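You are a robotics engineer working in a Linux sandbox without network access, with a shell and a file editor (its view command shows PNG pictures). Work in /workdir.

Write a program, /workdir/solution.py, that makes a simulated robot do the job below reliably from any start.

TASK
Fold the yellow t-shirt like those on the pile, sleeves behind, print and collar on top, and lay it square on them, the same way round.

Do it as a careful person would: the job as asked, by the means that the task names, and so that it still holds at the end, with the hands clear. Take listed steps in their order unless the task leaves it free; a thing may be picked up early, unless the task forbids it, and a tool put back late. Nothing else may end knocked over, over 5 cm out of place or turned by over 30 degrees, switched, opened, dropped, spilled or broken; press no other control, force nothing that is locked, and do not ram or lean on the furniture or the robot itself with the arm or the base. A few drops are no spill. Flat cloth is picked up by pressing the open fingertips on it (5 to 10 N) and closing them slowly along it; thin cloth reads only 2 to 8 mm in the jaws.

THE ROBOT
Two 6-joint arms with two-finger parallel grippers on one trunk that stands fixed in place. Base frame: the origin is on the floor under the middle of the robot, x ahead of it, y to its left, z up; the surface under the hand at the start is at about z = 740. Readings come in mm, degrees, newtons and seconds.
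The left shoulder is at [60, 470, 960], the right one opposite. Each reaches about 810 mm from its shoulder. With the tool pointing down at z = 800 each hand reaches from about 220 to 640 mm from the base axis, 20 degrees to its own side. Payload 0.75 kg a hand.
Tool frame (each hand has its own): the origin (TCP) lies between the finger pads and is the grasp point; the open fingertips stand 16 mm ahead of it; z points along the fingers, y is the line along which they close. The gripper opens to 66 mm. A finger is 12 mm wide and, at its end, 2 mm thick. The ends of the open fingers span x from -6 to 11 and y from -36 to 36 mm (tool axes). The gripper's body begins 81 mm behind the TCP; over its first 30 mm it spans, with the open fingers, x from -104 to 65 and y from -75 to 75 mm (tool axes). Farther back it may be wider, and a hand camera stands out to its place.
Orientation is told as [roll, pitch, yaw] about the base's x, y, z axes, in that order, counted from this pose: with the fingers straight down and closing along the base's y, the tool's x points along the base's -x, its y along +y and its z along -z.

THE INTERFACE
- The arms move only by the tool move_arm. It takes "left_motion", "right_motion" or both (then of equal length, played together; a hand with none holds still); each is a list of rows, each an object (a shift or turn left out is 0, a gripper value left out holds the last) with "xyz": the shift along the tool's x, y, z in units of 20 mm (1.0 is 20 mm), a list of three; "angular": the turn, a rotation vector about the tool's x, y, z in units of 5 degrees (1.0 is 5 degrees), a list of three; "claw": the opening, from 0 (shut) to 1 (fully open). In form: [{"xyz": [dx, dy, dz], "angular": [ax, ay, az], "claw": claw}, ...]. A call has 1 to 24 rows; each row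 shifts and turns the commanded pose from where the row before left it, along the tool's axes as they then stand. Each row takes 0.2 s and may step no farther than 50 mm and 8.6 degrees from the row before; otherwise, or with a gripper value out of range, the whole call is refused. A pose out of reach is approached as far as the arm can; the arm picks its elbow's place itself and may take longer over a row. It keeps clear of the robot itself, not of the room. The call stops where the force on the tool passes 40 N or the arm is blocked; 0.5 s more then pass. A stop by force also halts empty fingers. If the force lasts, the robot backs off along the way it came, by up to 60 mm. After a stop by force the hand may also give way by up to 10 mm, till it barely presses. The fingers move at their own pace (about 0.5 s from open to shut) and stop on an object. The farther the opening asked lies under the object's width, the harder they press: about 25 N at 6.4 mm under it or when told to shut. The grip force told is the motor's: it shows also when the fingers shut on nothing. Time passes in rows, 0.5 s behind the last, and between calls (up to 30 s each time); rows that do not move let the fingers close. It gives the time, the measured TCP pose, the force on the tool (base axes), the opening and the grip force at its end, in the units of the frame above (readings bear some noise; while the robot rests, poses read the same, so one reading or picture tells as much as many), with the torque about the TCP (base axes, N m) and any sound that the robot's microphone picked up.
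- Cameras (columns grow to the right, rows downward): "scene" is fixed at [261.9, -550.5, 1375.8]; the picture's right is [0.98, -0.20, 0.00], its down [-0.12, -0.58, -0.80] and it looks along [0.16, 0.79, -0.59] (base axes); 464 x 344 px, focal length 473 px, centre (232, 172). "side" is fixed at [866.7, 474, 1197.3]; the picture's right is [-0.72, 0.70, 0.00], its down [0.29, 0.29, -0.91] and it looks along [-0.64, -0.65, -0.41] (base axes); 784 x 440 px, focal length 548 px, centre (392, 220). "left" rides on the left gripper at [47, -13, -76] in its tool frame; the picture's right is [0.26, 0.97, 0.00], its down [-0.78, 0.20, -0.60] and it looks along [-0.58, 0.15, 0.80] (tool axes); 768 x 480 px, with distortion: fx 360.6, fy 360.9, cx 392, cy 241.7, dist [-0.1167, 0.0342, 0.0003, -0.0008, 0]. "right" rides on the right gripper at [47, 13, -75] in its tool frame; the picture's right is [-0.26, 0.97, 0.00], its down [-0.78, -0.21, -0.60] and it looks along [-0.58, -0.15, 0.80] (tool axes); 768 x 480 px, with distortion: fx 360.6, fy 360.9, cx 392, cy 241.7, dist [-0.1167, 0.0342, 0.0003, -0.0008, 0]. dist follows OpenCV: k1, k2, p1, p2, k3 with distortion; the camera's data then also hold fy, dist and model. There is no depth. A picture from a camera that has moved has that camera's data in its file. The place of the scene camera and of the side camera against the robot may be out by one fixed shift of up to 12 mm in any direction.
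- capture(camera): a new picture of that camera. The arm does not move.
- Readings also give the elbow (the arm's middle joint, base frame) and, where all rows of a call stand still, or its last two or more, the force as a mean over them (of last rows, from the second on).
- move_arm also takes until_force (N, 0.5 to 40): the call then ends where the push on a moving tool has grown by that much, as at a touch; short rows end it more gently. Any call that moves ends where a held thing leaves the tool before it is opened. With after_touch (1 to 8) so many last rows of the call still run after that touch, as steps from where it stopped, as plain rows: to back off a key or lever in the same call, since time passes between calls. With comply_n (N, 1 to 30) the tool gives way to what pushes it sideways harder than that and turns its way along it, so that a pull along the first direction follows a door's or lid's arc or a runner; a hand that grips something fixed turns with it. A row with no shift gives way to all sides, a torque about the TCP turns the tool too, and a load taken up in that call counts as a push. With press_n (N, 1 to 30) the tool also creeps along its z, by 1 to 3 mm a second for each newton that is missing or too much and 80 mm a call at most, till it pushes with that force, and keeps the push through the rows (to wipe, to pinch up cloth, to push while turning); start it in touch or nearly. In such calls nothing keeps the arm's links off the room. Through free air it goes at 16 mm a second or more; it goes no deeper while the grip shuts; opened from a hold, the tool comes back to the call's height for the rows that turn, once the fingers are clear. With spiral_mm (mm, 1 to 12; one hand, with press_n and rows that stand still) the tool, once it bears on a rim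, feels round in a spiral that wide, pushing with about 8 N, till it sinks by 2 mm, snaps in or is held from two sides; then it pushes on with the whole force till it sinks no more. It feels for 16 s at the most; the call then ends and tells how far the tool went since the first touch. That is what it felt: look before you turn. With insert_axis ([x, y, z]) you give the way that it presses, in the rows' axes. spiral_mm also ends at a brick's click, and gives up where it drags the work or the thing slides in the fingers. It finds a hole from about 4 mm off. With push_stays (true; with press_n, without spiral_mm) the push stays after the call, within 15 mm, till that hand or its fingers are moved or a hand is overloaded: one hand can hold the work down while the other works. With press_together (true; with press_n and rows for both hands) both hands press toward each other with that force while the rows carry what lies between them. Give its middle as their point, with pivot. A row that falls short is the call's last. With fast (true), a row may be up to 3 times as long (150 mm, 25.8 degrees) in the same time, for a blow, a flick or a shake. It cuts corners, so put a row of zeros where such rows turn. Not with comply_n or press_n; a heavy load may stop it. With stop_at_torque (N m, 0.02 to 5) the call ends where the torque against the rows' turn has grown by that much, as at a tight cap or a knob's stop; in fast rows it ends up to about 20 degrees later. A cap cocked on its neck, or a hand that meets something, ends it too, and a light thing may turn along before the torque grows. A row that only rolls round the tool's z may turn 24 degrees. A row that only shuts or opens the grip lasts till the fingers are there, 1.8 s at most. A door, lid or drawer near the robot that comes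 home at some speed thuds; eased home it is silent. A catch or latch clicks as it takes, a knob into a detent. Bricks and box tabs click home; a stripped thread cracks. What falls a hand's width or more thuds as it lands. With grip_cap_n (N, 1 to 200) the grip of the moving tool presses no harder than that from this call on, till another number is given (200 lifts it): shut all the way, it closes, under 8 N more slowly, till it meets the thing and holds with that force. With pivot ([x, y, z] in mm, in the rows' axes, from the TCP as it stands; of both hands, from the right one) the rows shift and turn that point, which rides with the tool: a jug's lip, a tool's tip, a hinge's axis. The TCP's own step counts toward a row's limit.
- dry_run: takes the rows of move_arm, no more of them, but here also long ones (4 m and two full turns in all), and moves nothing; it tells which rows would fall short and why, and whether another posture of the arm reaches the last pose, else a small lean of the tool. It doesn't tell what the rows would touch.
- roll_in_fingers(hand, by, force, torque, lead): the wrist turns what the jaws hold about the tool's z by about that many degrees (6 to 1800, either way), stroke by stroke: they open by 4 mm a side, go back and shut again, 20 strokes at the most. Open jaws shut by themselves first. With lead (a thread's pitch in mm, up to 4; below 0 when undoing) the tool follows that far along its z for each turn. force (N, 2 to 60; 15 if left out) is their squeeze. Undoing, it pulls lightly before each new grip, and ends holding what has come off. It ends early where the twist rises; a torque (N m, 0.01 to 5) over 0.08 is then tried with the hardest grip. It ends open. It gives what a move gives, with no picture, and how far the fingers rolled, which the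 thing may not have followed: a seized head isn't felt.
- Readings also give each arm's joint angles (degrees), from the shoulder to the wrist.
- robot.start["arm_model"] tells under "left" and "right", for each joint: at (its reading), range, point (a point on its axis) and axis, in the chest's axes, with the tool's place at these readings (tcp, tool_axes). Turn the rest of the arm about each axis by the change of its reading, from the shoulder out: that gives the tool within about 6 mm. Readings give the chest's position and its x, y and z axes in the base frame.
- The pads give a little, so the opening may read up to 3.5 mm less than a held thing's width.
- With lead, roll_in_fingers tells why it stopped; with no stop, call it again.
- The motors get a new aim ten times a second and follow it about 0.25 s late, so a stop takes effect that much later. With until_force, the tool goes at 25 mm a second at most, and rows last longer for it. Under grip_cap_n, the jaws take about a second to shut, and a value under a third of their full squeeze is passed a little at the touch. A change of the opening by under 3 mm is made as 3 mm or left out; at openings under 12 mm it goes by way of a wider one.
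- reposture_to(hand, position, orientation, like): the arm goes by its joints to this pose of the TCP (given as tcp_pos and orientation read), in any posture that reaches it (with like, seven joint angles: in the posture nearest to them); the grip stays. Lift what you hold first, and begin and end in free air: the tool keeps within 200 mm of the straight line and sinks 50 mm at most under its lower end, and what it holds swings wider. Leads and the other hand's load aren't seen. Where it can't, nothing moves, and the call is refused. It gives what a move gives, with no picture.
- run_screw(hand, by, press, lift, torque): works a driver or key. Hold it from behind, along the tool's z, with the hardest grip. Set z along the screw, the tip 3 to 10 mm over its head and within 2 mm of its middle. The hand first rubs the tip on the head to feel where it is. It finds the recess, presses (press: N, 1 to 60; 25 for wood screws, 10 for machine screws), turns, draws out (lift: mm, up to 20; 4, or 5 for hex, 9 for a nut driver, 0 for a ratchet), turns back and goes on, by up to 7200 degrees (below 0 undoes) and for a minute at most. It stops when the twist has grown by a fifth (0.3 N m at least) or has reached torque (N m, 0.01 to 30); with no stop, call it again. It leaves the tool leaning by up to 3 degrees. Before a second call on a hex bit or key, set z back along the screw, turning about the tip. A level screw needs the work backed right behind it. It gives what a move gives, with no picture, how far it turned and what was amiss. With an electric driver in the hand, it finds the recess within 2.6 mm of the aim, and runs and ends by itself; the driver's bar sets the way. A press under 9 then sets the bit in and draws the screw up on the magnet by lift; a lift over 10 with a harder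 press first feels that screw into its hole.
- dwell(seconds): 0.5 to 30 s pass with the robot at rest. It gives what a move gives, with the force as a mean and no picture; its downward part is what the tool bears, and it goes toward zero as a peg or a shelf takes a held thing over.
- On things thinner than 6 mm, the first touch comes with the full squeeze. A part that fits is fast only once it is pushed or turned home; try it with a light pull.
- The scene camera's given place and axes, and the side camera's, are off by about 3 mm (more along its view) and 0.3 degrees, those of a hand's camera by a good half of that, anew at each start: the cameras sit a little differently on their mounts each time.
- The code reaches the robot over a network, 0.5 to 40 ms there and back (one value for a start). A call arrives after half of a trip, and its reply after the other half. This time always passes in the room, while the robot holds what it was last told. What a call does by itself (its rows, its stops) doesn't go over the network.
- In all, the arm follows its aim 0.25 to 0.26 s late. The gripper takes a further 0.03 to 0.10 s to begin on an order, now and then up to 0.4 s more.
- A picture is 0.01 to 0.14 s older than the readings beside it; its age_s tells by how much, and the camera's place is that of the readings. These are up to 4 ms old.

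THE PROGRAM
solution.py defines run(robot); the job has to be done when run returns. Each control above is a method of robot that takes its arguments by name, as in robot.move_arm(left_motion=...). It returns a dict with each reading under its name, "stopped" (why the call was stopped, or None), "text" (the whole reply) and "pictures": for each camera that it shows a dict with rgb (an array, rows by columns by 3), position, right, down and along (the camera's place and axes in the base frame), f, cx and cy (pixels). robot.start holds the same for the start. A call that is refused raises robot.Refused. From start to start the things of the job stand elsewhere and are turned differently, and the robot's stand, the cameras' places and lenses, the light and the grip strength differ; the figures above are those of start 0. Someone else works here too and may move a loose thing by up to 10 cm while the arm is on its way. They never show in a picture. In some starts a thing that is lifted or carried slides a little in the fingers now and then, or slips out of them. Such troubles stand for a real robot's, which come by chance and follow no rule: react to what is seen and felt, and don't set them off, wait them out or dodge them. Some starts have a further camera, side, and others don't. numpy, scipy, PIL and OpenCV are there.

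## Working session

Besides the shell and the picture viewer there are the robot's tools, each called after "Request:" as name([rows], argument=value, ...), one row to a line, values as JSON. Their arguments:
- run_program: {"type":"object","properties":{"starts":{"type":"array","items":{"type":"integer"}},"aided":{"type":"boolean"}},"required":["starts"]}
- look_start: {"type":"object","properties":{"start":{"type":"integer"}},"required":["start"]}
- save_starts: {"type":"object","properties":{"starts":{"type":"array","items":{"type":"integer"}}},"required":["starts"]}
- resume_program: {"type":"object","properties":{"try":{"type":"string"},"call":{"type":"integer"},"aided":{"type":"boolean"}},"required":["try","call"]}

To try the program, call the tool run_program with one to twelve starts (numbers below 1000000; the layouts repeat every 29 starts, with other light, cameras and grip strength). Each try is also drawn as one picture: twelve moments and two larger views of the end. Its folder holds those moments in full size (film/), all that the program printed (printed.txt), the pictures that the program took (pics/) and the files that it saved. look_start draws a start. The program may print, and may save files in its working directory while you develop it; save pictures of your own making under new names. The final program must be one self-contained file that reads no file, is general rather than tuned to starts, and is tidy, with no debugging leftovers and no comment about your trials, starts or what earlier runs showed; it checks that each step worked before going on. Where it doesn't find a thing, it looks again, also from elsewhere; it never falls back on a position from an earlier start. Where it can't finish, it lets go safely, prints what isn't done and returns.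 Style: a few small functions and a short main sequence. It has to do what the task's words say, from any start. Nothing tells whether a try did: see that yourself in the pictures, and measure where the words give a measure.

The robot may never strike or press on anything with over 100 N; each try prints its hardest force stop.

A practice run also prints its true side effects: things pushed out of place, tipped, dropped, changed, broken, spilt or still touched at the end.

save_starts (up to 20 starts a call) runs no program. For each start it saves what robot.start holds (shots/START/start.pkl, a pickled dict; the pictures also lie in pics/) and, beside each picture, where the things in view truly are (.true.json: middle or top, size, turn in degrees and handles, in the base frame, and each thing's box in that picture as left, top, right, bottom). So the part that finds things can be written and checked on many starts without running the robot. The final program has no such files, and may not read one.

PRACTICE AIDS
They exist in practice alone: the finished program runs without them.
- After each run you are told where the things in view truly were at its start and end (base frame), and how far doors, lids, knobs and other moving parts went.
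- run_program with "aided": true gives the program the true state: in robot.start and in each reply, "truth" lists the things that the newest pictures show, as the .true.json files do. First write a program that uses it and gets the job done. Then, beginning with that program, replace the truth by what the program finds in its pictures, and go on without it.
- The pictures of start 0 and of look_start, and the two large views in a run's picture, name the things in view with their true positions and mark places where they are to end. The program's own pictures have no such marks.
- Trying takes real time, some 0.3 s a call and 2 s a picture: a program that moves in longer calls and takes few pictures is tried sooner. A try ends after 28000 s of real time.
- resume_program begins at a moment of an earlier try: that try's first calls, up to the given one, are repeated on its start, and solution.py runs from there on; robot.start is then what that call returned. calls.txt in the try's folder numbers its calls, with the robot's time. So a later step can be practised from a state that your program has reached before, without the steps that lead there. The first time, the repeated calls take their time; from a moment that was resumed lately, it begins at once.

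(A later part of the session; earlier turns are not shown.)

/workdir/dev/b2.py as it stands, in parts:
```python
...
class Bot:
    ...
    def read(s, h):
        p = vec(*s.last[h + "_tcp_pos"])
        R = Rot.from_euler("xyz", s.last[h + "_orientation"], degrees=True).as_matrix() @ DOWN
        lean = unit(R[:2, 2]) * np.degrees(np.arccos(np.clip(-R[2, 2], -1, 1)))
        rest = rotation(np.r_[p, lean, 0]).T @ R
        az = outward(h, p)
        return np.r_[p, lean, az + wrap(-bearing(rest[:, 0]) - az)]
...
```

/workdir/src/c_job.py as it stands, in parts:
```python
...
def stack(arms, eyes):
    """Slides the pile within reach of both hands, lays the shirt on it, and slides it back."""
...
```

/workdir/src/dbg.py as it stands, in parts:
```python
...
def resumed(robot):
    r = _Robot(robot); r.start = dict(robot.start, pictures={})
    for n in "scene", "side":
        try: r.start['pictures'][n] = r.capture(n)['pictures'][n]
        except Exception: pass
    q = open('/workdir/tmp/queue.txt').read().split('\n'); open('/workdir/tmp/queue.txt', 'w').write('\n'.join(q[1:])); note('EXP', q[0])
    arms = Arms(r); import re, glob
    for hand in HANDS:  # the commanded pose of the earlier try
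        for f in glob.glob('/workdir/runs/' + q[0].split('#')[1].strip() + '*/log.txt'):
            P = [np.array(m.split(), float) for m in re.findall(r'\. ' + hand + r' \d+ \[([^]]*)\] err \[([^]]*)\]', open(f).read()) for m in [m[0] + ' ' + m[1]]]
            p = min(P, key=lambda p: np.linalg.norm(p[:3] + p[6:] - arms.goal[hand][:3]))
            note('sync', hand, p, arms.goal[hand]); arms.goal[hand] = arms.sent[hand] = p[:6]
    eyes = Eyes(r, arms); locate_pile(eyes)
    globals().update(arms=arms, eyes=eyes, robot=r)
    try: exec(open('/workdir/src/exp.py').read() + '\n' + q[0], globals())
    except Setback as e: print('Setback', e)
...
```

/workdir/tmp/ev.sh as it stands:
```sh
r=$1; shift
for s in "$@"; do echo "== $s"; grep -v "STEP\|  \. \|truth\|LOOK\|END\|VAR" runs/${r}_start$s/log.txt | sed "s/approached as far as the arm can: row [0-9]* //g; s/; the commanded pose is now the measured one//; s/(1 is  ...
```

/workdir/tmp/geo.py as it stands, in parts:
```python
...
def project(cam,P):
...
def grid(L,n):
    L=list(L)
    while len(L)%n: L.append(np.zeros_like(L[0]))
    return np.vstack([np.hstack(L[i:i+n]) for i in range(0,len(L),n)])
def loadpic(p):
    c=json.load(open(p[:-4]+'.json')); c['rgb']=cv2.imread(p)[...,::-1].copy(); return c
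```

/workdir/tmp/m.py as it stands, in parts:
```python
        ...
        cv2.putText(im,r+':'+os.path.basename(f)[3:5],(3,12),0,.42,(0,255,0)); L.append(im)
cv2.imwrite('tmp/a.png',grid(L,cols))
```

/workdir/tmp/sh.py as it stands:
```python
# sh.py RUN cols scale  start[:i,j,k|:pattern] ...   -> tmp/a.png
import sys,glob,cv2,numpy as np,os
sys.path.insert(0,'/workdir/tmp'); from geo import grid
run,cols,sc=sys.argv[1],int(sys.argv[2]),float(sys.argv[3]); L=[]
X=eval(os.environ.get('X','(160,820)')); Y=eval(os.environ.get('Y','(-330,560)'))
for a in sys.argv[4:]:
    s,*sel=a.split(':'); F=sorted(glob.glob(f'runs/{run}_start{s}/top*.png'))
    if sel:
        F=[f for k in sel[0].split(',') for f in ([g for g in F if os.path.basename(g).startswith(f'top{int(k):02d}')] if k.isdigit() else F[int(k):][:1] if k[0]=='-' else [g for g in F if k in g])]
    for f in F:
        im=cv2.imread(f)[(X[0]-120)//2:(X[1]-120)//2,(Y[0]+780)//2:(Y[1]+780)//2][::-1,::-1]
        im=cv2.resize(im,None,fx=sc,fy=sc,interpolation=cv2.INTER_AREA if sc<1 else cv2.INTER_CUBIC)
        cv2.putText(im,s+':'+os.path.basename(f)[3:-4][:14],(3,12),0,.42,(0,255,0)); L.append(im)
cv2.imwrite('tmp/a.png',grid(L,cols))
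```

Request:
run_program(starts=[0,1,2,3,4,9,13,17,18,22,25,28], aided=true)

```text
start 0: the program ran to its end; ended at 137 s after 72 calls; force stops 0; side effects: none; picture: runs/047_start0/film.png
truly, at the start (base frame, mm): yellow t-shirt middle [474.0, 209.0, 777.0], its own corners (two of the hem, then the upper outer ends) [[443.0, 243.0, 741.0], [484.0, 215.0, 742.0], [469.0, 103.0, 741.0], [457.0, 170.0, 741.0]], the middle of its top edge [473.0, 175.0, 801.0], 16% lying open
truly, at the end (base frame, mm): yellow t-shirt middle [411.0, 133.0, 756.0], its own corners (two of the hem, then the upper outer ends) [[431.0, -30.0, 758.0], [327.0, 6.0, 742.0], [590.0, 142.0, 745.0], [420.0, 211.0, 745.0]], the middle of its top edge [376.0, 308.0, 742.0], 38% lying open
Setback: the cloth slipped out of the fingers

start 1: the program ran to its end; ended at 169 s after 100 calls; force stops 0; side effects: none; picture: runs/047_start1/film.png
truly, at the start (base frame, mm): yellow t-shirt middle [458.0, 349.0, 777.0], its own corners (two of the hem, then the upper outer ends) [[438.0, 392.0, 741.0], [469.0, 352.0, 742.0], [420.0, 250.0, 741.0], [429.0, 317.0, 741.0]], the middle of its top edge [446.0, 318.0, 801.0], 16% lying open; folded yellow t-shirt middle [492.0, -262.0, 771.0], turned -58.0 degrees; folded yellow t-shirt middle [497.0, -253.0, 750.0], turned -61.0 degrees
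truly, at the end (base frame, mm): yellow t-shirt middle [475.0, -251.0, 794.0], its own corners (two of the hem, then the upper outer ends) [[470.0, -140.0, 770.0], [516.0, -239.0, 786.0], [596.0, -240.0, 784.0], [493.0, -210.0, 792.0]], the middle of its top edge [613.0, -192.0, 772.0], 33% lying open
The shirt lies folded on the pile.

start 2: the program ran to its end; ended at 174 s after 100 calls; force stops 0; side effects: none; picture: runs/047_start2/film.png
truly, at the start (base frame, mm): yellow t-shirt middle [356.0, 196.0, 777.0], its own corners (two of the hem, then the upper outer ends) [[331.0, 235.0, 741.0], [366.0, 200.0, 742.0], [331.0, 93.0, 741.0], [331.0, 160.0, 741.0]], the middle of its top edge [348.0, 163.0, 801.0], 16% lying open
truly, at the end (base frame, mm): yellow t-shirt middle [447.0, -492.0, 793.0], its own corners (two of the hem, then the upper outer ends) [[554.0, -437.0, 786.0], [477.0, -597.0, 782.0], [537.0, -488.0, 784.0], [486.0, -476.0, 794.0]], the middle of its top edge [587.0, -522.0, 766.0], 33% lying open
The shirt lies folded on the pile.

start 3: the program ran to its end; ended at 187 s after 108 calls; force stops 0; side effects: none; picture: runs/047_start3/film.png
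truly, at the start (base frame, mm): yellow t-shirt middle [432.0, 243.0, 777.0], its own corners (two of the hem, then the upper outer ends) [[409.0, 284.0, 741.0], [443.0, 247.0, 742.0], [403.0, 141.0, 741.0], [406.0, 209.0, 741.0]], the middle of its top edge [423.0, 211.0, 801.0], 16% lying open; folded yellow t-shirt middle [426.0, -431.0, 771.0], turned -68.0 degrees; folded yellow t-shirt middle [434.0, -420.0, 750.0], turned -71.0 degrees
truly, at the end (base frame, mm): yellow t-shirt middle [419.0, -450.0, 788.0], its own corners (two of the hem, then the upper outer ends) [[506.0, -328.0, 801.0], [511.0, -506.0, 779.0], [482.0, -433.0, 794.0], [475.0, -438.0, 787.0]], the middle of its top edge [554.0, -471.0, 783.0], 30% lying open
The shirt lies folded on the pile.

start 4: the program ran to its end; ended at 178 s after 104 calls; force stops 0; side effects: none; picture: runs/047_start4/film.png
truly, at the start (base frame, mm): yellow t-shirt middle [354.0, 169.0, 777.0], its own corners (two of the hem, then the upper outer ends) [[341.0, 215.0, 741.0], [365.0, 170.0, 742.0], [302.0, 77.0, 741.0], [321.0, 142.0, 741.0]], the middle of its top edge [338.0, 140.0, 801.0], 16% lying open; folded yellow t-shirt middle [437.0, -351.0, 771.0], turned -97.0 degrees; folded yellow t-shirt middle [446.0, -355.0, 750.0], turned -100.0 degrees
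truly, at the end (base frame, mm): yellow t-shirt middle [421.0, -371.0, 791.0], its own corners (two of the hem, then the upper outer ends) [[564.0, -298.0, 792.0], [492.0, -486.0, 770.0], [496.0, -408.0, 789.0], [455.0, -402.0, 788.0]], the middle of its top edge [530.0, -417.0, 787.0], 29% lying open
The shirt lies folded on the pile.

start 9: the program ran to its end; ended at 226 s after 129 calls; force stops 0; side effects: none; picture: runs/047_start9/film.png
truly, at the start (base frame, mm): yellow t-shirt middle [440.0, 193.0, 777.0], its own corners (two of the hem, then the upper outer ends) [[429.0, 239.0, 741.0], [452.0, 194.0, 742.0], [385.0, 103.0, 741.0], [407.0, 168.0, 741.0]], the middle of its top edge [423.0, 165.0, 801.0], 16% lying open; folded yellow t-shirt middle [513.0, -432.0, 771.0], turned -110.0 degrees; folded yellow t-shirt middle [523.0, -430.0, 750.0], turned -113.0 degrees
truly, at the end (base frame, mm): yellow t-shirt middle [438.0, 210.0, 747.0], its own corners (two of the hem, then the upper outer ends) [[557.0, -29.0, 742.0], [301.0, -33.0, 753.0], [445.0, 302.0, 756.0], [605.0, 321.0, 741.0]], the middle of its top edge [411.0, 415.0, 742.0], 79% lying open
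Setback: the collar does not show

start 13: the program ran to its end; ended at 186 s after 116 calls; force stops 0; side effects: none; picture: runs/047_start13/film.png
truly, at the start (base frame, mm): yellow t-shirt middle [409.0, 281.0, 777.0], its own corners (two of the hem, then the upper outer ends) [[374.0, 313.0, 741.0], [418.0, 288.0, 742.0], [413.0, 176.0, 741.0], [395.0, 241.0, 741.0]], the middle of its top edge [410.0, 248.0, 801.0], 16% lying open; folded yellow t-shirt middle [409.0, -280.0, 771.0], turned -109.0 degrees; folded yellow t-shirt middle [419.0, -279.0, 750.0], turned -112.0 degrees
truly, at the end (base frame, mm): yellow t-shirt middle [381.0, -269.0, 794.0], its own corners (two of the hem, then the upper outer ends) [[517.0, -184.0, 786.0], [412.0, -372.0, 783.0], [459.0, -274.0, 787.0], [414.0, -304.0, 796.0]], the middle of its top edge [495.0, -319.0, 783.0], 31% lying open
The shirt lies folded on the pile.

start 17: the program ran to its end; ended at 193 s after 117 calls; force stops 0; side effects: none; picture: runs/047_start17/film.png
truly, at the start (base frame, mm): yellow t-shirt middle [371.0, 198.0, 777.0], its own corners (two of the hem, then the upper outer ends) [[342.0, 236.0, 741.0], [381.0, 204.0, 742.0], [356.0, 94.0, 741.0], [350.0, 161.0, 741.0]], the middle of its top edge [366.0, 166.0, 801.0], 16% lying open
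truly, at the end (base frame, mm): yellow t-shirt middle [436.0, -497.0, 795.0], its own corners (two of the hem, then the upper outer ends) [[520.0, -441.0, 787.0], [504.0, -578.0, 791.0], [512.0, -490.0, 793.0], [468.0, -514.0, 792.0]], the middle of its top edge [569.0, -544.0, 783.0], 31% lying open
The shirt lies folded on the pile.

start 18: the program ran to its end; ended at 182 s after 113 calls; force stops 0; side effects: none; picture: runs/047_start18/film.png
truly, at the start (base frame, mm): yellow t-shirt middle [478.0, 199.0, 777.0], its own corners (two of the hem, then the upper outer ends) [[461.0, 243.0, 741.0], [489.0, 202.0, 742.0], [435.0, 103.0, 741.0], [448.0, 169.0, 741.0]], the middle of its top edge [465.0, 169.0, 801.0], 16% lying open; folded yellow t-shirt middle [463.0, -450.0, 771.0], turned -117.0 degrees; folded yellow t-shirt middle [473.0, -446.0, 750.0], turned -120.0 degrees
truly, at the end (base frame, mm): yellow t-shirt middle [371.0, 83.0, 748.0], its own corners (two of the hem, then the upper outer ends) [[374.0, 227.0, 755.0], [567.0, 120.0, 745.0], [331.0, -178.0, 753.0], [483.0, 244.0, 750.0]], the middle of its top edge [443.0, -35.0, 742.0], 48% lying open
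Setback: the collar did not come to lie open

start 22: the program ran to its end; ended at 182 s after 116 calls; force stops 0; side effects: none; picture: runs/047_start22/film.png
truly, at the start (base frame, mm): yellow t-shirt middle [419.0, 172.0, 777.0], its own corners (two of the hem, then the upper outer ends) [[391.0, 210.0, 741.0], [429.0, 177.0, 742.0], [403.0, 67.0, 741.0], [398.0, 135.0, 741.0]], the middle of its top edge [414.0, 139.0, 801.0], 16% lying open; folded yellow t-shirt middle [416.0, -482.0, 771.0], turned -60.0 degrees; folded yellow t-shirt middle [422.0, -474.0, 750.0], turned -62.0 degrees
truly, at the end (base frame, mm): yellow t-shirt middle [408.0, 87.0, 751.0], its own corners (two of the hem, then the upper outer ends) [[428.0, -95.0, 747.0], [478.0, -123.0, 742.0], [465.0, 258.0, 753.0], [518.0, 77.0, 745.0]], the middle of its top edge [437.0, 273.0, 742.0], 42% lying open
Setback: the right hand does not reach the cloth
Setback: the collar does not show

start 25: the program ran to its end; ended at 186 s after 108 calls; force stops 0; side effects: none; picture: runs/047_start25/film.png
truly, at the start (base frame, mm): yellow t-shirt middle [323.0, 320.0, 777.0], its own corners (two of the hem, then the upper outer ends) [[305.0, 364.0, 741.0], [334.0, 323.0, 742.0], [281.0, 223.0, 741.0], [293.0, 290.0, 741.0]], the middle of its top edge [310.0, 290.0, 801.0], 16% lying open; folded yellow t-shirt middle [390.0, -218.0, 771.0], turned -97.0 degrees; folded yellow t-shirt middle [399.0, -221.0, 750.0], turned -100.0 degrees
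truly, at the end (base frame, mm): yellow t-shirt middle [371.0, -218.0, 793.0], its own corners (two of the hem, then the upper outer ends) [[477.0, -146.0, 787.0], [409.0, -297.0, 792.0], [463.0, -211.0, 787.0], [424.0, -240.0, 786.0]], the middle of its top edge [508.0, -238.0, 765.0], 33% lying open
The shirt lies folded on the pile.

start 28: the program ran to its end; ended at 199 s after 109 calls; force stops 0; side effects: none; picture: runs/047_start28/film.png
truly, at the start (base frame, mm): yellow t-shirt middle [499.0, 162.0, 777.0], its own corners (two of the hem, then the upper outer ends) [[464.0, 193.0, 741.0], [508.0, 168.0, 742.0], [503.0, 56.0, 741.0], [485.0, 121.0, 741.0]], the middle of its top edge [500.0, 128.0, 801.0], 16% lying open; folded yellow t-shirt middle [549.0, -396.0, 771.0], turned -65.0 degrees; folded yellow t-shirt middle [556.0, -388.0, 750.0], turned -68.0 degrees
truly, at the end (base frame, mm): yellow t-shirt middle [423.0, 117.0, 748.0], its own corners (two of the hem, then the upper outer ends) [[326.0, -99.0, 747.0], [425.0, -111.0, 742.0], [641.0, 171.0, 752.0], [455.0, 233.0, 759.0]], the middle of its top edge [410.0, 333.0, 742.0], 62% lying open
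Setback: the near side did not fold straight
```

```bash
cd /workdir; cat > tmp/fin.py <<'E'
# fin.py RUN pattern index cols scale starts... : crops centred on the cloth blob nearest to the logged place
import sys,glob,re,cv2,numpy as np,os
sys.path.insert(0,'/workdir/tmp'); from geo import grid
run,cols,sc=sys.argv[1],int(sys.argv[2]),float(sys.argv[3]); L=[]
for s in sys.argv[4:]:
    d=f'runs/{run}_start{s}'; log=open(d+'/log.txt').read(); m=re.findall(r'clear \w+ \(([^)]*)\) (\S+)',log)
    if not m: continue
    c,h=complex(m[-1][0]),float(m[-1][1])
    for pat,k in eval(os.environ.get('P','[("inspect",0)]')):
        F=sorted(glob.glob(f'{d}/top*{pat}*.png'))
        if not F[k:]: continue
        if pat!='inspect': cc,hh=complex(re.findall(r'bundle \(([^)]*)\)',log)[-1]),0
        else: cc,hh=c,h
        i,j=np.indices((int(170*sc),int(170*sc))); z=cc+np.exp(1j*np.radians(hh))*((170-2*i/sc)+1j*(170-2*j/sc)); q=(z-(120-780j))/2
        im=cv2.remap(cv2.imread(F[k]),q.imag.astype('f4'),q.real.astype('f4'),cv2.INTER_CUBIC)
        cv2.putText(im,s,(3,14),0,.5,(0,255,0)); L.append(im)
cv2.imwrite('tmp/a.png',grid(L,cols))
E
W=135 sh tmp/ev.sh 047 1 2 3 4 13 17 25 | grep -v "clock\|left edge\|tail\|diagonal"; P='[("stack",-1),("inspect",0)]' python3 tmp/fin.py 047 6 1.5 1 2 3 4 13 17 25
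```

```text
== 1
60s #35 flat True (443+393j) -82.8 -90.8 101.7 16.9 (452+195j)
81s #47 flat False (431+413j) -97.1 -90.7 112.8 7.0 (459+152j)
97s #58 strip (430+169j) 86.5 (465.2 225.7 9.4) -83.4 110.5
112s #65 home (494-270j) 29.7 place (452-166j) 14.0
115s #68 bundle (405+89j) 85.7 (264.7 236.2 9.4)
128s #76 bundle (403+111j) 178.2 (257.4 230.2 8.1)
137s #83 clear True (449-172j) 19.4 (234.7 212.4 2.2)
137s #83 bundle (403+111j) 178.2 (257.3 230.0 8.4)
157s #94 on pile (20-14j) -34.3 -123.8 143.0 -129.9 132.1
168s #100 on pile (24-11j) -28.1 -120.4 143.5 -129.5 135.3
== 2
59s #35 flat True (419+335j) -90.6 -93.4 90.7 6.9 (456+170j)
85s #47 flat False (421+410j) -101.6 -92.0 110.1 10.1 (479+132j)
100s #58 strip (413+159j) 81.6 (474.3 216.9 18.2) -85.5 95.6
115s #65 home (461-500j) -9.5 place (427-182j) 9.7
118s #68 bundle (392+69j) 78.2 (257.6 227.0 8.5)
130s #76 bundle (376+95j) 156.0 (252.6 227.0 8.4)
141s #83 clear True (442-198j) 9.3 (233.7 222.2 2.2)
141s #83 bundle (376+96j) 157.5 (253.9 225.4 8.8)
160s #94 on pile (22-23j) 2.4 -130.8 137.2 -124.8 123.6
173s #100 on pile (19-22j) -4.4 -135.4 138.1 -147.0 118.8
== 3
60s #35 flat True (433+319j) -97.9 -94.0 106.4 11.3 (479+79j)
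83s #47 flat False (426+400j) -99.3 -92.0 116.7 10.6 (497+115j)
99s #58 strip (404+144j) 81.2 (461.5 202.1 20.7) -94.6 82.0
114s #65 home (426-430j) 20.6 place (424-182j) 10.7
117s #68 bundle (372+62j) 76.9 (248.2 223.9 6.4)
130s #76 bundle (393+85j) 178.3 (238.3 225.2 5.9)
141s #83 clear False (432-204j) 3.8 (235.7 240.1 1.5)
141s #83 bundle (393+85j) 178.2 (238.2 224.9 6.4)
173s #102 on pile (-4-28j) -26.5 -151.4 129.2 -142.5 124.3
186s #108 on pile (6-40j) -25.1 -143.2 145.1 -140.7 125.5
== 4
60s #35 flat True (441+342j) -90.0 -92.3 102.5 16.7 (465+180j)
82s #47 flat False (424+416j) -95.2 -90.9 115.1 8.6 (493+132j)
98s #58 strip (413+168j) 84.0 (469.7 203.1 11.8) -100.7 89.6
119s #69 home (435-355j) -9.9 place (433-179j) 11.2
121s #72 bundle (387+81j) 84.7 (239.2 217.5 7.6)
134s #80 bundle (398+101j) 179.3 (229.2 215.2 5.9)
144s #87 clear False (444-213j) 6.7 (230.3 271.6 1.8)
144s #87 bundle (399+101j) 179.9 (230.0 215.0 5.7)
165s #98 on pile (2-8j) -26.4 -129.9 128.7 -142.2 121.2
177s #104 on pile (-12-38j) -25.3 -146.3 122.7 -160.2 98.5
== 13
70s #47 flat True (431+323j) -96.2 -96.5 99.4 9.8 (448+146j)
91s #59 flat False (410+404j) -92.9 -91.5 106.2 5.5 (480+134j)
106s #70 strip (402+157j) 83.7 (467.0 202.8 9.8) -94.5 90.7
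123s #77 home (409-283j) -10.2 place (419-171j) 5.4
126s #80 bundle (376+67j) 80.1 (243.2 217.4 5.8)
138s #88 bundle (388+96j) -179.4 (234.8 219.7 7.5)
147s #95 clear False (413-179j) 2.0 (244.7 229.2 2.6)
147s #95 bundle (388+95j) -179.3 (235.4 220.1 7.4)
174s #110 on pile (6-9j) -17.1 -152.2 125.2 -125.5 124.5
186s #116 on pile (-14-4j) -24.0 -166.2 116.5 -189.8 138.3
== 17
61s #35 flat True (439+324j) -98.0 -95.2 99.3 33.3 (470+36j)
74s #46 flat True (439+323j) -97.4 -90.6 111.1 4.4 (476+86j)
96s #58 flat False (428+395j) -93.7 -93.9 102.9 6.1 (459+138j)
111s #69 strip (410+160j) 81.1 (461.0 206.1 13.4) -81.1 85.6
126s #76 home (429-511j) -7.7 place (433-175j) 12.5
128s #79 bundle (384+83j) 77.0 (250.7 223.4 7.8)
141s #87 bundle (403+96j) -178.2 (237.0 219.1 9.3)
153s #95 clear True (416-190j) 19.3 (234.4 222.6 1.4)
153s #95 bundle (403+96j) -177.8 (236.6 218.9 9.3)
179s #110 on pile (5-17j) -32.4 -133.9 131.7 -121.1 118.6
193s #117 on pile (29-11j) -14.0 -108.7 159.6 -132.6 128.3
== 25
62s #39 flat True (430+386j) -93.5 -94.4 102.1 8.1 (457+154j)
91s #51 flat False (414+405j) -96.3 -91.8 108.4 9.6 (488+142j)
106s #62 strip (406+152j) 82.6 (469.6 207.8 9.4) -87.6 84.6
119s #69 home (389-225j) -8.9 place (409-147j) -2.5
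122s #72 bundle (392+61j) 82.2 (268.3 225.0 7.0)
134s #80 bundle (377+110j) 167.9 (260.3 226.5 5.6)
142s #87 clear False (401-168j) -1.0 (234.8 229.6 4.0)
142s #87 bundle (377+113j) 169.2 (260.2 221.7 6.7)
175s #102 on pile (29-3j) -12.1 -139.7 139.6 -121.7 120.5
186s #108 on pile (16-5j) -8.8 -158.7 132.4 -126.5 116.4
```

View /workdir/tmp/a.png

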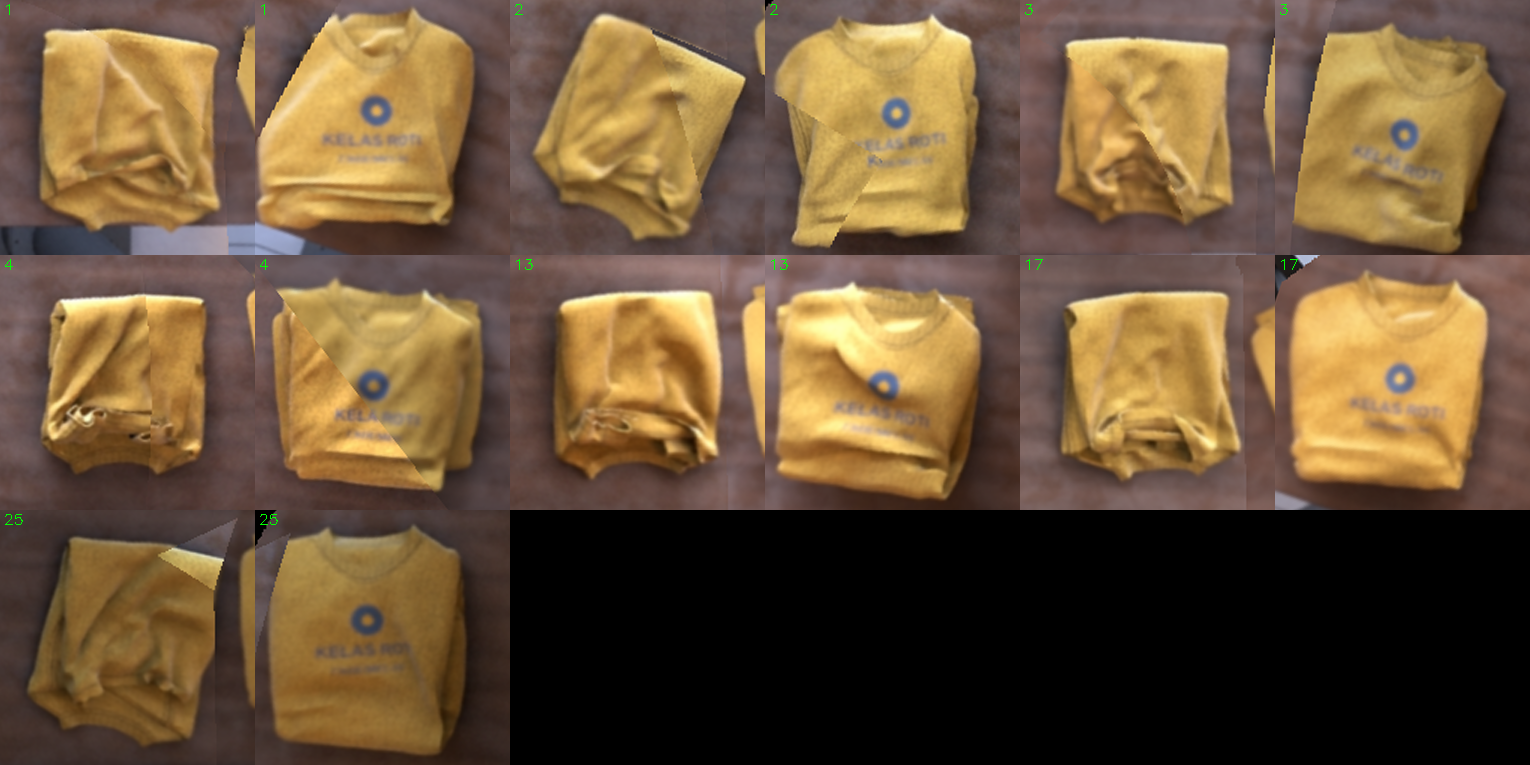

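```bash
cd /workdir; for s in 1 2 3 4 13 17 25; do echo == $s; grep truth runs/047_start$s/log.txt | tail -3 | cut -c1-420 | sed "s/'own_corners.*'lies/ /; s/\.0//g; s/ //g"; grep " 1 \[" runs/047_start$s/log.txt | awk '$NF<14{printf "%s %s; ", $4, $NF}' | tail -c 110; echo; done; sed -n 1,40p tmp/geo.py
```

```text
== 1
137s#83truth{'centre':[413,132,754],'corners':[[300,227,744],[288,7,755],[503,-2,755],[520,232,771]],'top_z':793,_open':0.32,'neck':[273,115,742]}[]
157s#94truth{'centre':[430,-153,794],'corners':[[296,-90,803],[369,-301,790],[580,-251,777],[505,-21,789]],'top_z':827,_open':0.33,'neck':[577,-118,778]}[]
168s#100truth{'centre':[475,-251,794],'corners':[[332,-211,804],[435,-407,799],[639,-321,776],[527,-107,790]],'top_z':828,_open':0.33,'neck':[613,-192,772]}[]
4.8; right 3.5; left 3.2; left 3.2; right 2.2; left 2.2; right 2.2; left 2.2; right 2.0; left 7.0; right 4.2; 
== 2
141s#83truth{'centre':[388,98,752],'corners':[[236,46,750],[442,-45,752],[520,160,764],[338,240,745]],'top_z':785,_open':0.3,'neck':[265,147,742]}[]
160s#94truth{'centre':[429,-196,793],'corners':[[300,-100,793],[340,-321,800],[575,-274,760],[509,-65,788]],'top_z':817,_open':0.33,'neck':[570,-172,767]}[]
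173s#100truth{'centre':[447,-492,793],'corners':[[316,-574,800],[554,-619,761],[575,-409,787],[363,-355,790]],'top_z':817,_open':0.33,'neck':[587,-522,766]}[]
4.8; right 5.0; left 3.4; left 3.1; right 3.4; left 2.8; right 2.8; left 2.8; right 2.8; left 4.5; right 4.8; 
== 3
141s#83truth{'centre':[397,93,752],'corners':[[286,-21,746],[499,-18,749],[501,195,763],[303,207,750]],'top_z':789,_open':0.28,'neck':[277,91,742]}[]
173s#102truth{'centre':[409,-211,793],'corners':[[295,-301,806],[487,-340,748],[543,-124,798],[317,-100,789]],'top_z':821,_open':0.3,'neck':[537,-250,783]}[]
186s#108truth{'centre':[419,-450,788],'corners':[[312,-351,795],[322,-565,778],[539,-528,757],[540,-347,799]],'top_z':818,_open':0.3,'neck':[554,-471,783]}[]
.4; left 2.8; right 3.4; left 2.2; right 2.5; left 1.7; right 3.6; left 4.2; right 3.9; right 3.4; right 5.6; 
== 4
144s#87truth{'centre':[409,119,755],'corners':[[314,213,742],[301,9,754],[508,3,746],[508,200,766]],'top_z':818,_open':0.26,'neck':[294,118,742]}[]
165s#98truth{'centre':[443,-204,792],'corners':[[333,-120,794],[331,-313,798],[536,-326,777],[545,-81,791]],'top_z':818,_open':0.29,'neck':[561,-203,786]}[]
177s#104truth{'centre':[421,-371,791],'corners':[[273,-423,779],[460,-514,757],[564,-298,792],[353,-250,795]],'top_z':818,_open':0.29,'neck':[530,-417,787]}[]
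4.2; left 2.8; left 3.1; right 2.8; left 2.8; right 2.8; left 4.5; right 0.0; right 2.5; left 7.0; right 4.2; 
== 13
147s#95truth{'centre':[396,104,753],'corners':[[286,201,744],[289,-5,754],[505,-2,747],[486,203,770]],'top_z':794,_open':0.27,'neck':[281,103,742]}[]
174s#110truth{'centre':[399,-179,795],'corners':[[285,-275,815],[483,-299,769],[506,-59,795],[306,-72,803]],'top_z':820,_open':0.3,'neck':[520,-191,783]}[]
186s#116truth{'centre':[381,-269,794],'corners':[[242,-326,813],[456,-396,785],[520,-188,795],[325,-139,805]],'top_z':820,_open':0.31,'neck':[495,-319,783]}[]
4.9; left 3.1; left 2.8; right 3.5; left 2.8; right 2.8; left 3.5; right 3.1; left 6.3; right 3.8; right 5.2; 
== 17
153s#95truth{'centre':[406,110,753],'corners':[[306,216,752],[303,-10,751],[516,1,747],[499,210,758]],'top_z':790,_open':0.28,'neck':[282,91,743]}[]
179s#110truth{'centre':[399,-186,795],'corners':[[274,-118,788],[322,-316,799],[542,-261,775],[479,-56,792]],'top_z':818,_open':0.31,'neck':[537,-168,783]}[]
193s#117truth{'centre':[436,-497,795],'corners':[[310,-580,797],[531,-627,772],[566,-417,791],[355,-378,792]],'top_z':817,_open':0.31,'neck':[569,-544,783]}[]
.1; right 3.1; left 2.2; right 2.5; left 2.2; right 3.7; left 2.8; right 4.3; left 10.8; left 8.4; right 4.0; 
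== 25
142s#87truth{'centre':[388,120,751],'corners':[[243,48,749],[485,-7,760],[506,201,759],[298,250,744]],'top_z':785,_open':0.3,'neck':[258,150,742]}[]
175s#102truth{'centre':[396,-160,793],'corners':[[287,-63,797],[274,-257,808],[518,-262,759],[524,-48,789]],'top_z':817,_open':0.32,'neck':[533,-154,765]}[]
186s#108truth{'centre':[371,-218,793],'corners':[[232,-292,806],[473,-340,756],[518,-131,790],[282,-101,798]],'top_z':817,_open':0.33,'neck':[508,-238,765]}[]
 4.0; left 3.2; left 3.8; right 3.5; left 2.0; right 2.8; left 3.5; right 1.8; left 2.0; right 6.8; left 8.8; 
import numpy as np,cv2,json
def project(cam,P):
    d=np.asarray(P,float)-np.asarray(cam['position'])
    z=d@np.asarray(cam['along']); zz=np.where(z>1,z,np.nan)
    x=d@np.asarray(cam['right'])/zz; y=d@np.asarray(cam['down'])/zz
    if 'dist' in cam:
        k1,k2,p1,p2,k3=cam['dist']; r=x*x+y*y; g=1+k1*r+k2*r*r
        g=np.where(r<2.5,g,np.nan)
        x,y=x*g+2*p1*x*y+p2*(r+2*x*x),y*g+p1*(r+2*y*y)+2*p2*x*y
    return np.stack([cam['f']*x+cam['cx'],cam.get('fy',cam['f'])*y+cam['cy']],-1)
def ortho(cam,z=740,res=3,X=(100,1000),Y=(-850,750)):
    xs=np.arange(X[1],X[0],-res);ys=np.arange(Y[1],Y[0],-res)
    xx,yy=np.meshgrid(xs,ys,indexing='ij')
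    uv=np.nan_to_num(project(cam,np.stack([xx,yy,np.full(xx.shape,z)],-1)),nan=-9).astype(np.float32)
    return cv2.remap(cam['rgb'],uv[...,0],uv[...,1],cv2.INTER_LINEAR)
def grid(L,n):
    L=list(L)
    while len(L)%n: L.append(np.zeros_like(L[0]))
    return np.vstack([np.hstack(L[i:i+n]) for i in range(0,len(L),n)])
def loadpic(p):
    c=json.load(open(p[:-4]+'.json')); c['rgb']=cv2.imread(p)[...,::-1].copy(); return c
```

```bash
cd /workdir; grep -h "truth" runs/047_start*/log.txt | grep -vc "\[\]$"; cat > tmp/fin.py <<'E'
# fin.py RUN cols scale starts... : the shirt on the pile from the right hand's camera, at its own height, with the pile's rectangle
import sys,glob,re,cv2,numpy as np,os
sys.path.insert(0,'/workdir/tmp'); from geo import *
run,cols,sc=sys.argv[1],int(sys.argv[2]),float(sys.argv[3]); L=[]
for s in sys.argv[4:]:
    d=f'runs/{run}_start{s}' if run!='-' else glob.glob(f'runs/{s}_*')[0]; log=open(d+'/log.txt').read(); m=re.findall(r'clear \w+ \(([^)]*)\) (\S+)',log)
    K=re.findall(r'LOOK \d+ inspect fix \[(\[[^]]*\])',log)
    if not m or not K: continue
    c,h=complex(m[-1][0]),float(m[-1][1]); F=sorted(glob.glob(d+'/pics/*_right.png'))[-len(K):]; k=int(os.environ.get('K',0)) if len(K)<3 else -2
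    if os.environ.get('K'): m=re.findall(r'home \(([^)]*)\) (\S+)',log); c,h=complex(m[-1][0]),float(m[-1][1])
    p=loadpic(F[k]); fix=np.array(eval(K[k])); ax=cv2.Rodrigues(np.radians(fix[:3]))[0].T@np.array([p[x] for x in('right','down','along')])
    p.update(position=p['position']+fix[3:],right=ax[0],down=ax[1],along=ax[2])
    R=165; i,j=np.indices((int(2*R*sc),)*2); z=c+np.exp(1j*np.radians(h))*((R-i/sc)+1j*(R-j/sc))
    uv=np.nan_to_num(project(p,np.stack([z.real,z.imag,np.full(z.shape,793.)],-1)),nan=-9).astype('f4')
    im=cv2.remap(p['rgb'],uv[...,0],uv[...,1],cv2.INTER_CUBIC)[...,::-1].copy(); im=np.clip(im*(215/np.percentile(im[...,2],90)),0,255).astype('u1')
    for g,col in (0,(255,255,255)),(25,(0,0,255)): cv2.rectangle(im,(int((R-107-g)*sc),int((R-122-g)*sc)),(int((R+107+g)*sc),int((R+122+g)*sc)),col,1)
    cv2.putText(im,s,(3,14),0,.5,(0,255,0)); L.append(im)
cv2.imwrite('tmp/a.png',grid(L,cols))
E
python3 tmp/fin.py 047 4 1.1 1 2 3 4 13 17 25
```

```text
18
```

View /workdir/tmp/a.png

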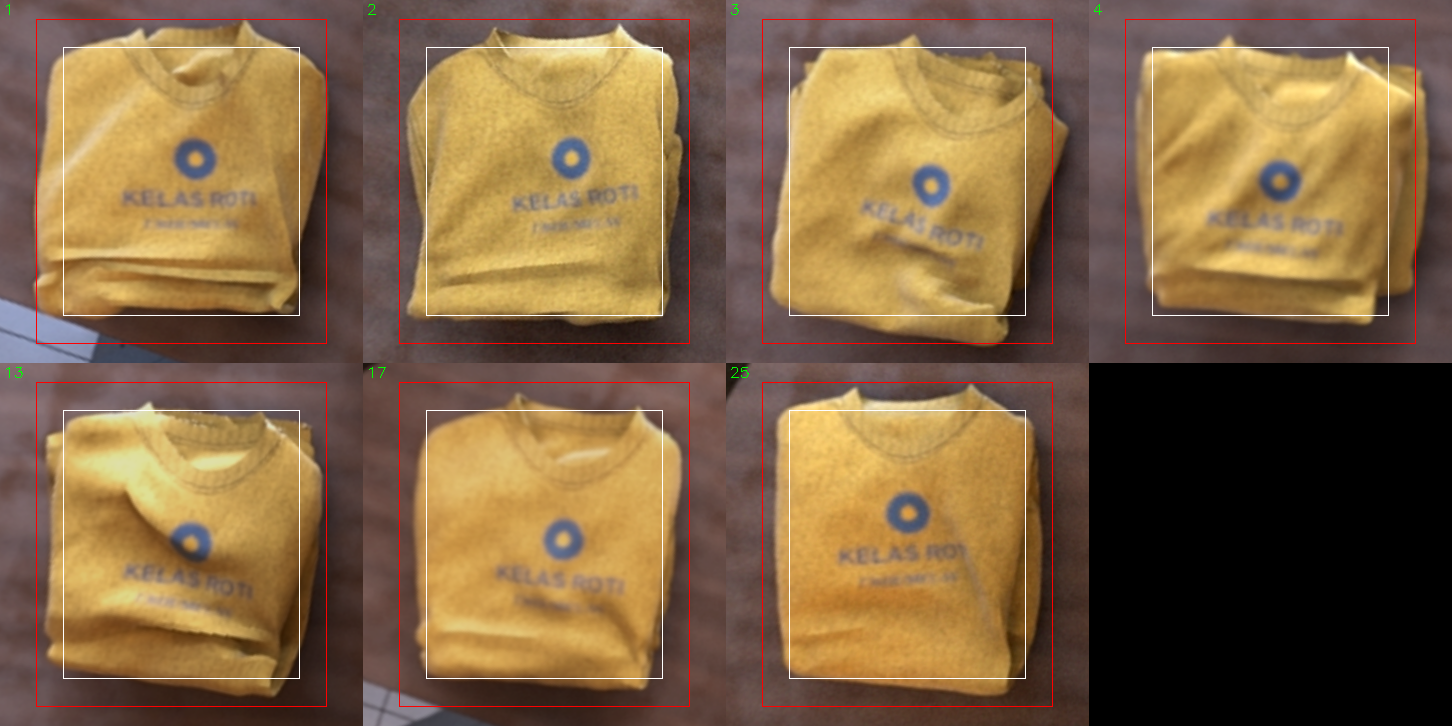

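```bash
cd /workdir; for s in 2 3 4 13 25; do echo == $s; grep -A4 "STEP slide_pile" runs/047_start$s/log.txt | grep "  \. " | cut -c10-120 | sed 's/  */ /g' | grep -v " 4 \["; done; W=150 sh tmp/ev.sh 047 0 9 18 22 28 | grep -v "clock\|left edge"; grep -h "truth" runs/047_start*/log.txt | grep -v "\[\]$" | sed 's/.*} {/{/' | head -5
```

```text
== 2
 . right 5 [ 455. -652. 871. 4. 25. 80.] err [ 2. 3. -2.] F [ 1. -1. 2.] w 65.8
 . right 21 [ 465. -290. 771. -4. 25. 100.] err [ 5. -8. 5.] F [-4. -6. 7.] w 65.8
 . left 5 [ 480. 350. 1270. 35. -10. -176.] err [ 4. 2. -6.] F [ 8. -3. 8.] w 65.8
 . right 12 [419. -51. 871. 4. -15. -81.] err [ 1. -2. 3.] F [ -8. -11. -1.] w 66.1
 . right 21 [ 481. -389. 771. -4. -25. -100.] err [-3. 8. -6.] F [ 6. 3. -3.] w 66.1
== 3
 . right 5 [ 447. -583. 871. -9. 23. 111.] err [ 6. 3. -2.] F [ 2. -0. 2.] w 65.8
 . right 21 [ 411. -299. 771. -5. 25. 101.] err [ 7. -11. 4.] F [-2. -7. 10.] w 65.8
 . left 5 [ 483. 340. 1270. 34. -11. -177.] err [ 2. -2. -4.] F [ 8. -3. 8.] w 65.8
 . right 12 [438. -56. 870. 2. -11. -86.] err [ 1. -3. 1.] F [-10. -12. -1.] w 66.1
 . right 21 [ 402. -319. 771. 9. -23. -69.] err [ 0. 15. 2.] F [3. 7. 4.] w 65.8
== 4
 . right 5 [ 425. -506. 871. 4. 25. 80.] err [ 3. -3. 4.] F [ 0. -1. 1.] w 66.1
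 . right 16 [ 471. -286. 771. -5. 25. 101.] err [ 5. -2. 9.] F [-6. -6. 12.] w 66.1
 . left 5 [ 488. 356. 1270. 35. -9. -175.] err [ 2. -0. -5.] F [ 6. -3. 7.] w 66.1
 . right 12 [446. -64. 870. 3. -13. -83.] err [ 3. -1. -0.] F [-10. -12. -1.] w 65.8
 . right 16 [ 474. -247. 771. -4. -25. -100.] err [-3. 5. -8.] F [ 8. 8. -5.] w 65.8
== 13
 . right 6 [ 395. -433. 871. 4. 25. 80.] err [3. 1. 5.] F [ 0. -0. 1.] w 66.1
 . right 16 [ 443. -282. 771. -2. 25. 95.] err [ 6. -5. 7.] F [-5. -5. 8.] w 65.8
 . left 5 [ 480. 351. 1270. 35. -10. -176.] err [ 1. -1. -3.] F [ 9. -3. 8.] w 66.1
 . right 12 [421. -33. 870. 2. -8. -88.] err [1. 0. 3.] F [ -8. -10. -0.] w 66.1
 . right 11 [ 441. -174. 771. -4. -25. -100.] err [-5. 13. 2.] F [ 5. 10. 4.] w 66.1
== 25
 . right 6 [ 359. -373. 871. 4. 25. 81.] err [4. 0. 3.] F [ 1. -0. 2.] w 65.8
 . right 11 [ 398. -260. 771. 1. 25. 88.] err [ 6. -6. 7.] F [-4. -8. 12.] w 65.8
 . left 5 [ 480. 365. 1270. 35. -9. -174.] err [ 2. -0. -4.] F [ 8. -3. 9.] w 66.0
 . right 12 [436. -24. 869. 2. -2. -91.] err [ 0. -2. 0.] F [ -9. -12. -1.] w 66.0
 . right 11 [ 438. -118. 771. -4. -25. -99.] err [-7. 17. 4.] F [ 8. 14. 4.] w 66.0
== 0
21s #12 tail -2.0
40s #23 diagonal True False -126.3 118032.0
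63s #35 flat True (429+314j) -100.9 -94.5 107.4 10.8 (468+40j)
76s #46 flat True (428+312j) -99.5 -88.6 120.2 14.6 (472+67j)
102s #58 flat False (410+406j) -94.6 -88.4 119.6 6.1 (483+101j)
122s #64 SETBACK fold_near_side the cloth slipped out of the fingers
== 9
22s #12 tail 0.0
41s #23 diagonal True False -16.9 86284.0
63s #38 tail 74.0
82s #49 diagonal False True 11.8 114612.0
104s #64 tail 66.0
123s #75 diagonal True False -136.6 96720.0
143s #87 flat True (433+316j) -98.2 -100.6 112.2 38.1 (409+160j)
169s #99 flat False (400+389j) -101.7 -89.4 110.1 11.3 (432+63j)
196s #111 flat True (406+336j) -108.1 -93.0 104.7 7.5 (408+157j)
217s #123 SETBACK fold_near_side the collar does not show
== 18
22s #12 tail 2.0
41s #23 diagonal False False 166.8 92484.0
62s #38 tail 140.0
82s #49 diagonal False False -99.6 66220.0
103s #64 tail -28.0
122s #75 diagonal False False -130.1 85972.0
149s #90 tail 156.0
168s #101 diagonal False True -87.5 87788.0
173s #107 SETBACK lay_out the collar did not come to lie open
== 22
21s #12 tail 20.0
40s #23 diagonal True False -127.0 119568.0
66s #35 flat True (426+306j) -107.7 -98.0 83.1 39.5 (470-1j)
80s #46 flat True (416+300j) -102.2 -85.1 101.6 16.5 (479+27j)
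94s #57 flat True (392+281j) -88.9 -67.9 107.0 13.9 (483+15j)
108s #68 flat True (370+247j) -71.7 -46.9 112.1 9.8 (488+7j)
108s #68 SETBACK open_hem the right hand does not reach the cloth
134s #87 tail 44.0
153s #98 diagonal True False -108.0 97352.0
173s #110 SETBACK fold_near_side the collar does not show
== 28
21s #12 tail 0.0
40s #23 diagonal True False -126.1 112928.0
64s #35 flat True (434+310j) -100.5 -95.3 106.3 9.6 (462+70j)
86s #47 flat False (390+398j) -96.6 -89.9 101.3 6.7 (407+215j)
106s #59 flat True (407+343j) -98.3 -89.2 123.4 17.4 (451+84j)
128s #71 flat False (406+396j) -100.0 -89.2 96.9 23.1 (382+151j)
149s #83 flat True (384+359j) -84.4 -85.9 93.4 29.7 (426+194j)
170s #95 flat False (399+399j) -101.6 -88.3 113.9 9.8 (451+94j)
190s #103 SETBACK fold_near_side the near side did not fold straight
{750.0: ([575.0, -466.0], 23.0), 771.0: ([568.0, -474.0], 25.0)}
{750.0: ([497.0, -253.0], 29.0), 771.0: ([492.0, -262.0], 32.0)}
{771.0: ([409.0, -280.0], -19.0), 750.0: ([419.0, -279.0], -22.0)}
{750.0: ([430.0, -510.0], -8.0), 771.0: ([421.0, -508.0], -5.0)}
{771.0: ([463.0, -450.0], -27.0), 750.0: ([473.0, -446.0], -30.0)}
```

```bash
cd /workdir; python3 tmp/sh.py 047 5 0.68 0:3,4,5,6 9:1,2,3 18:1,2,3 22:3,4,5,6,7 28:3,4,5,6,7
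```

```text
(no output)
```

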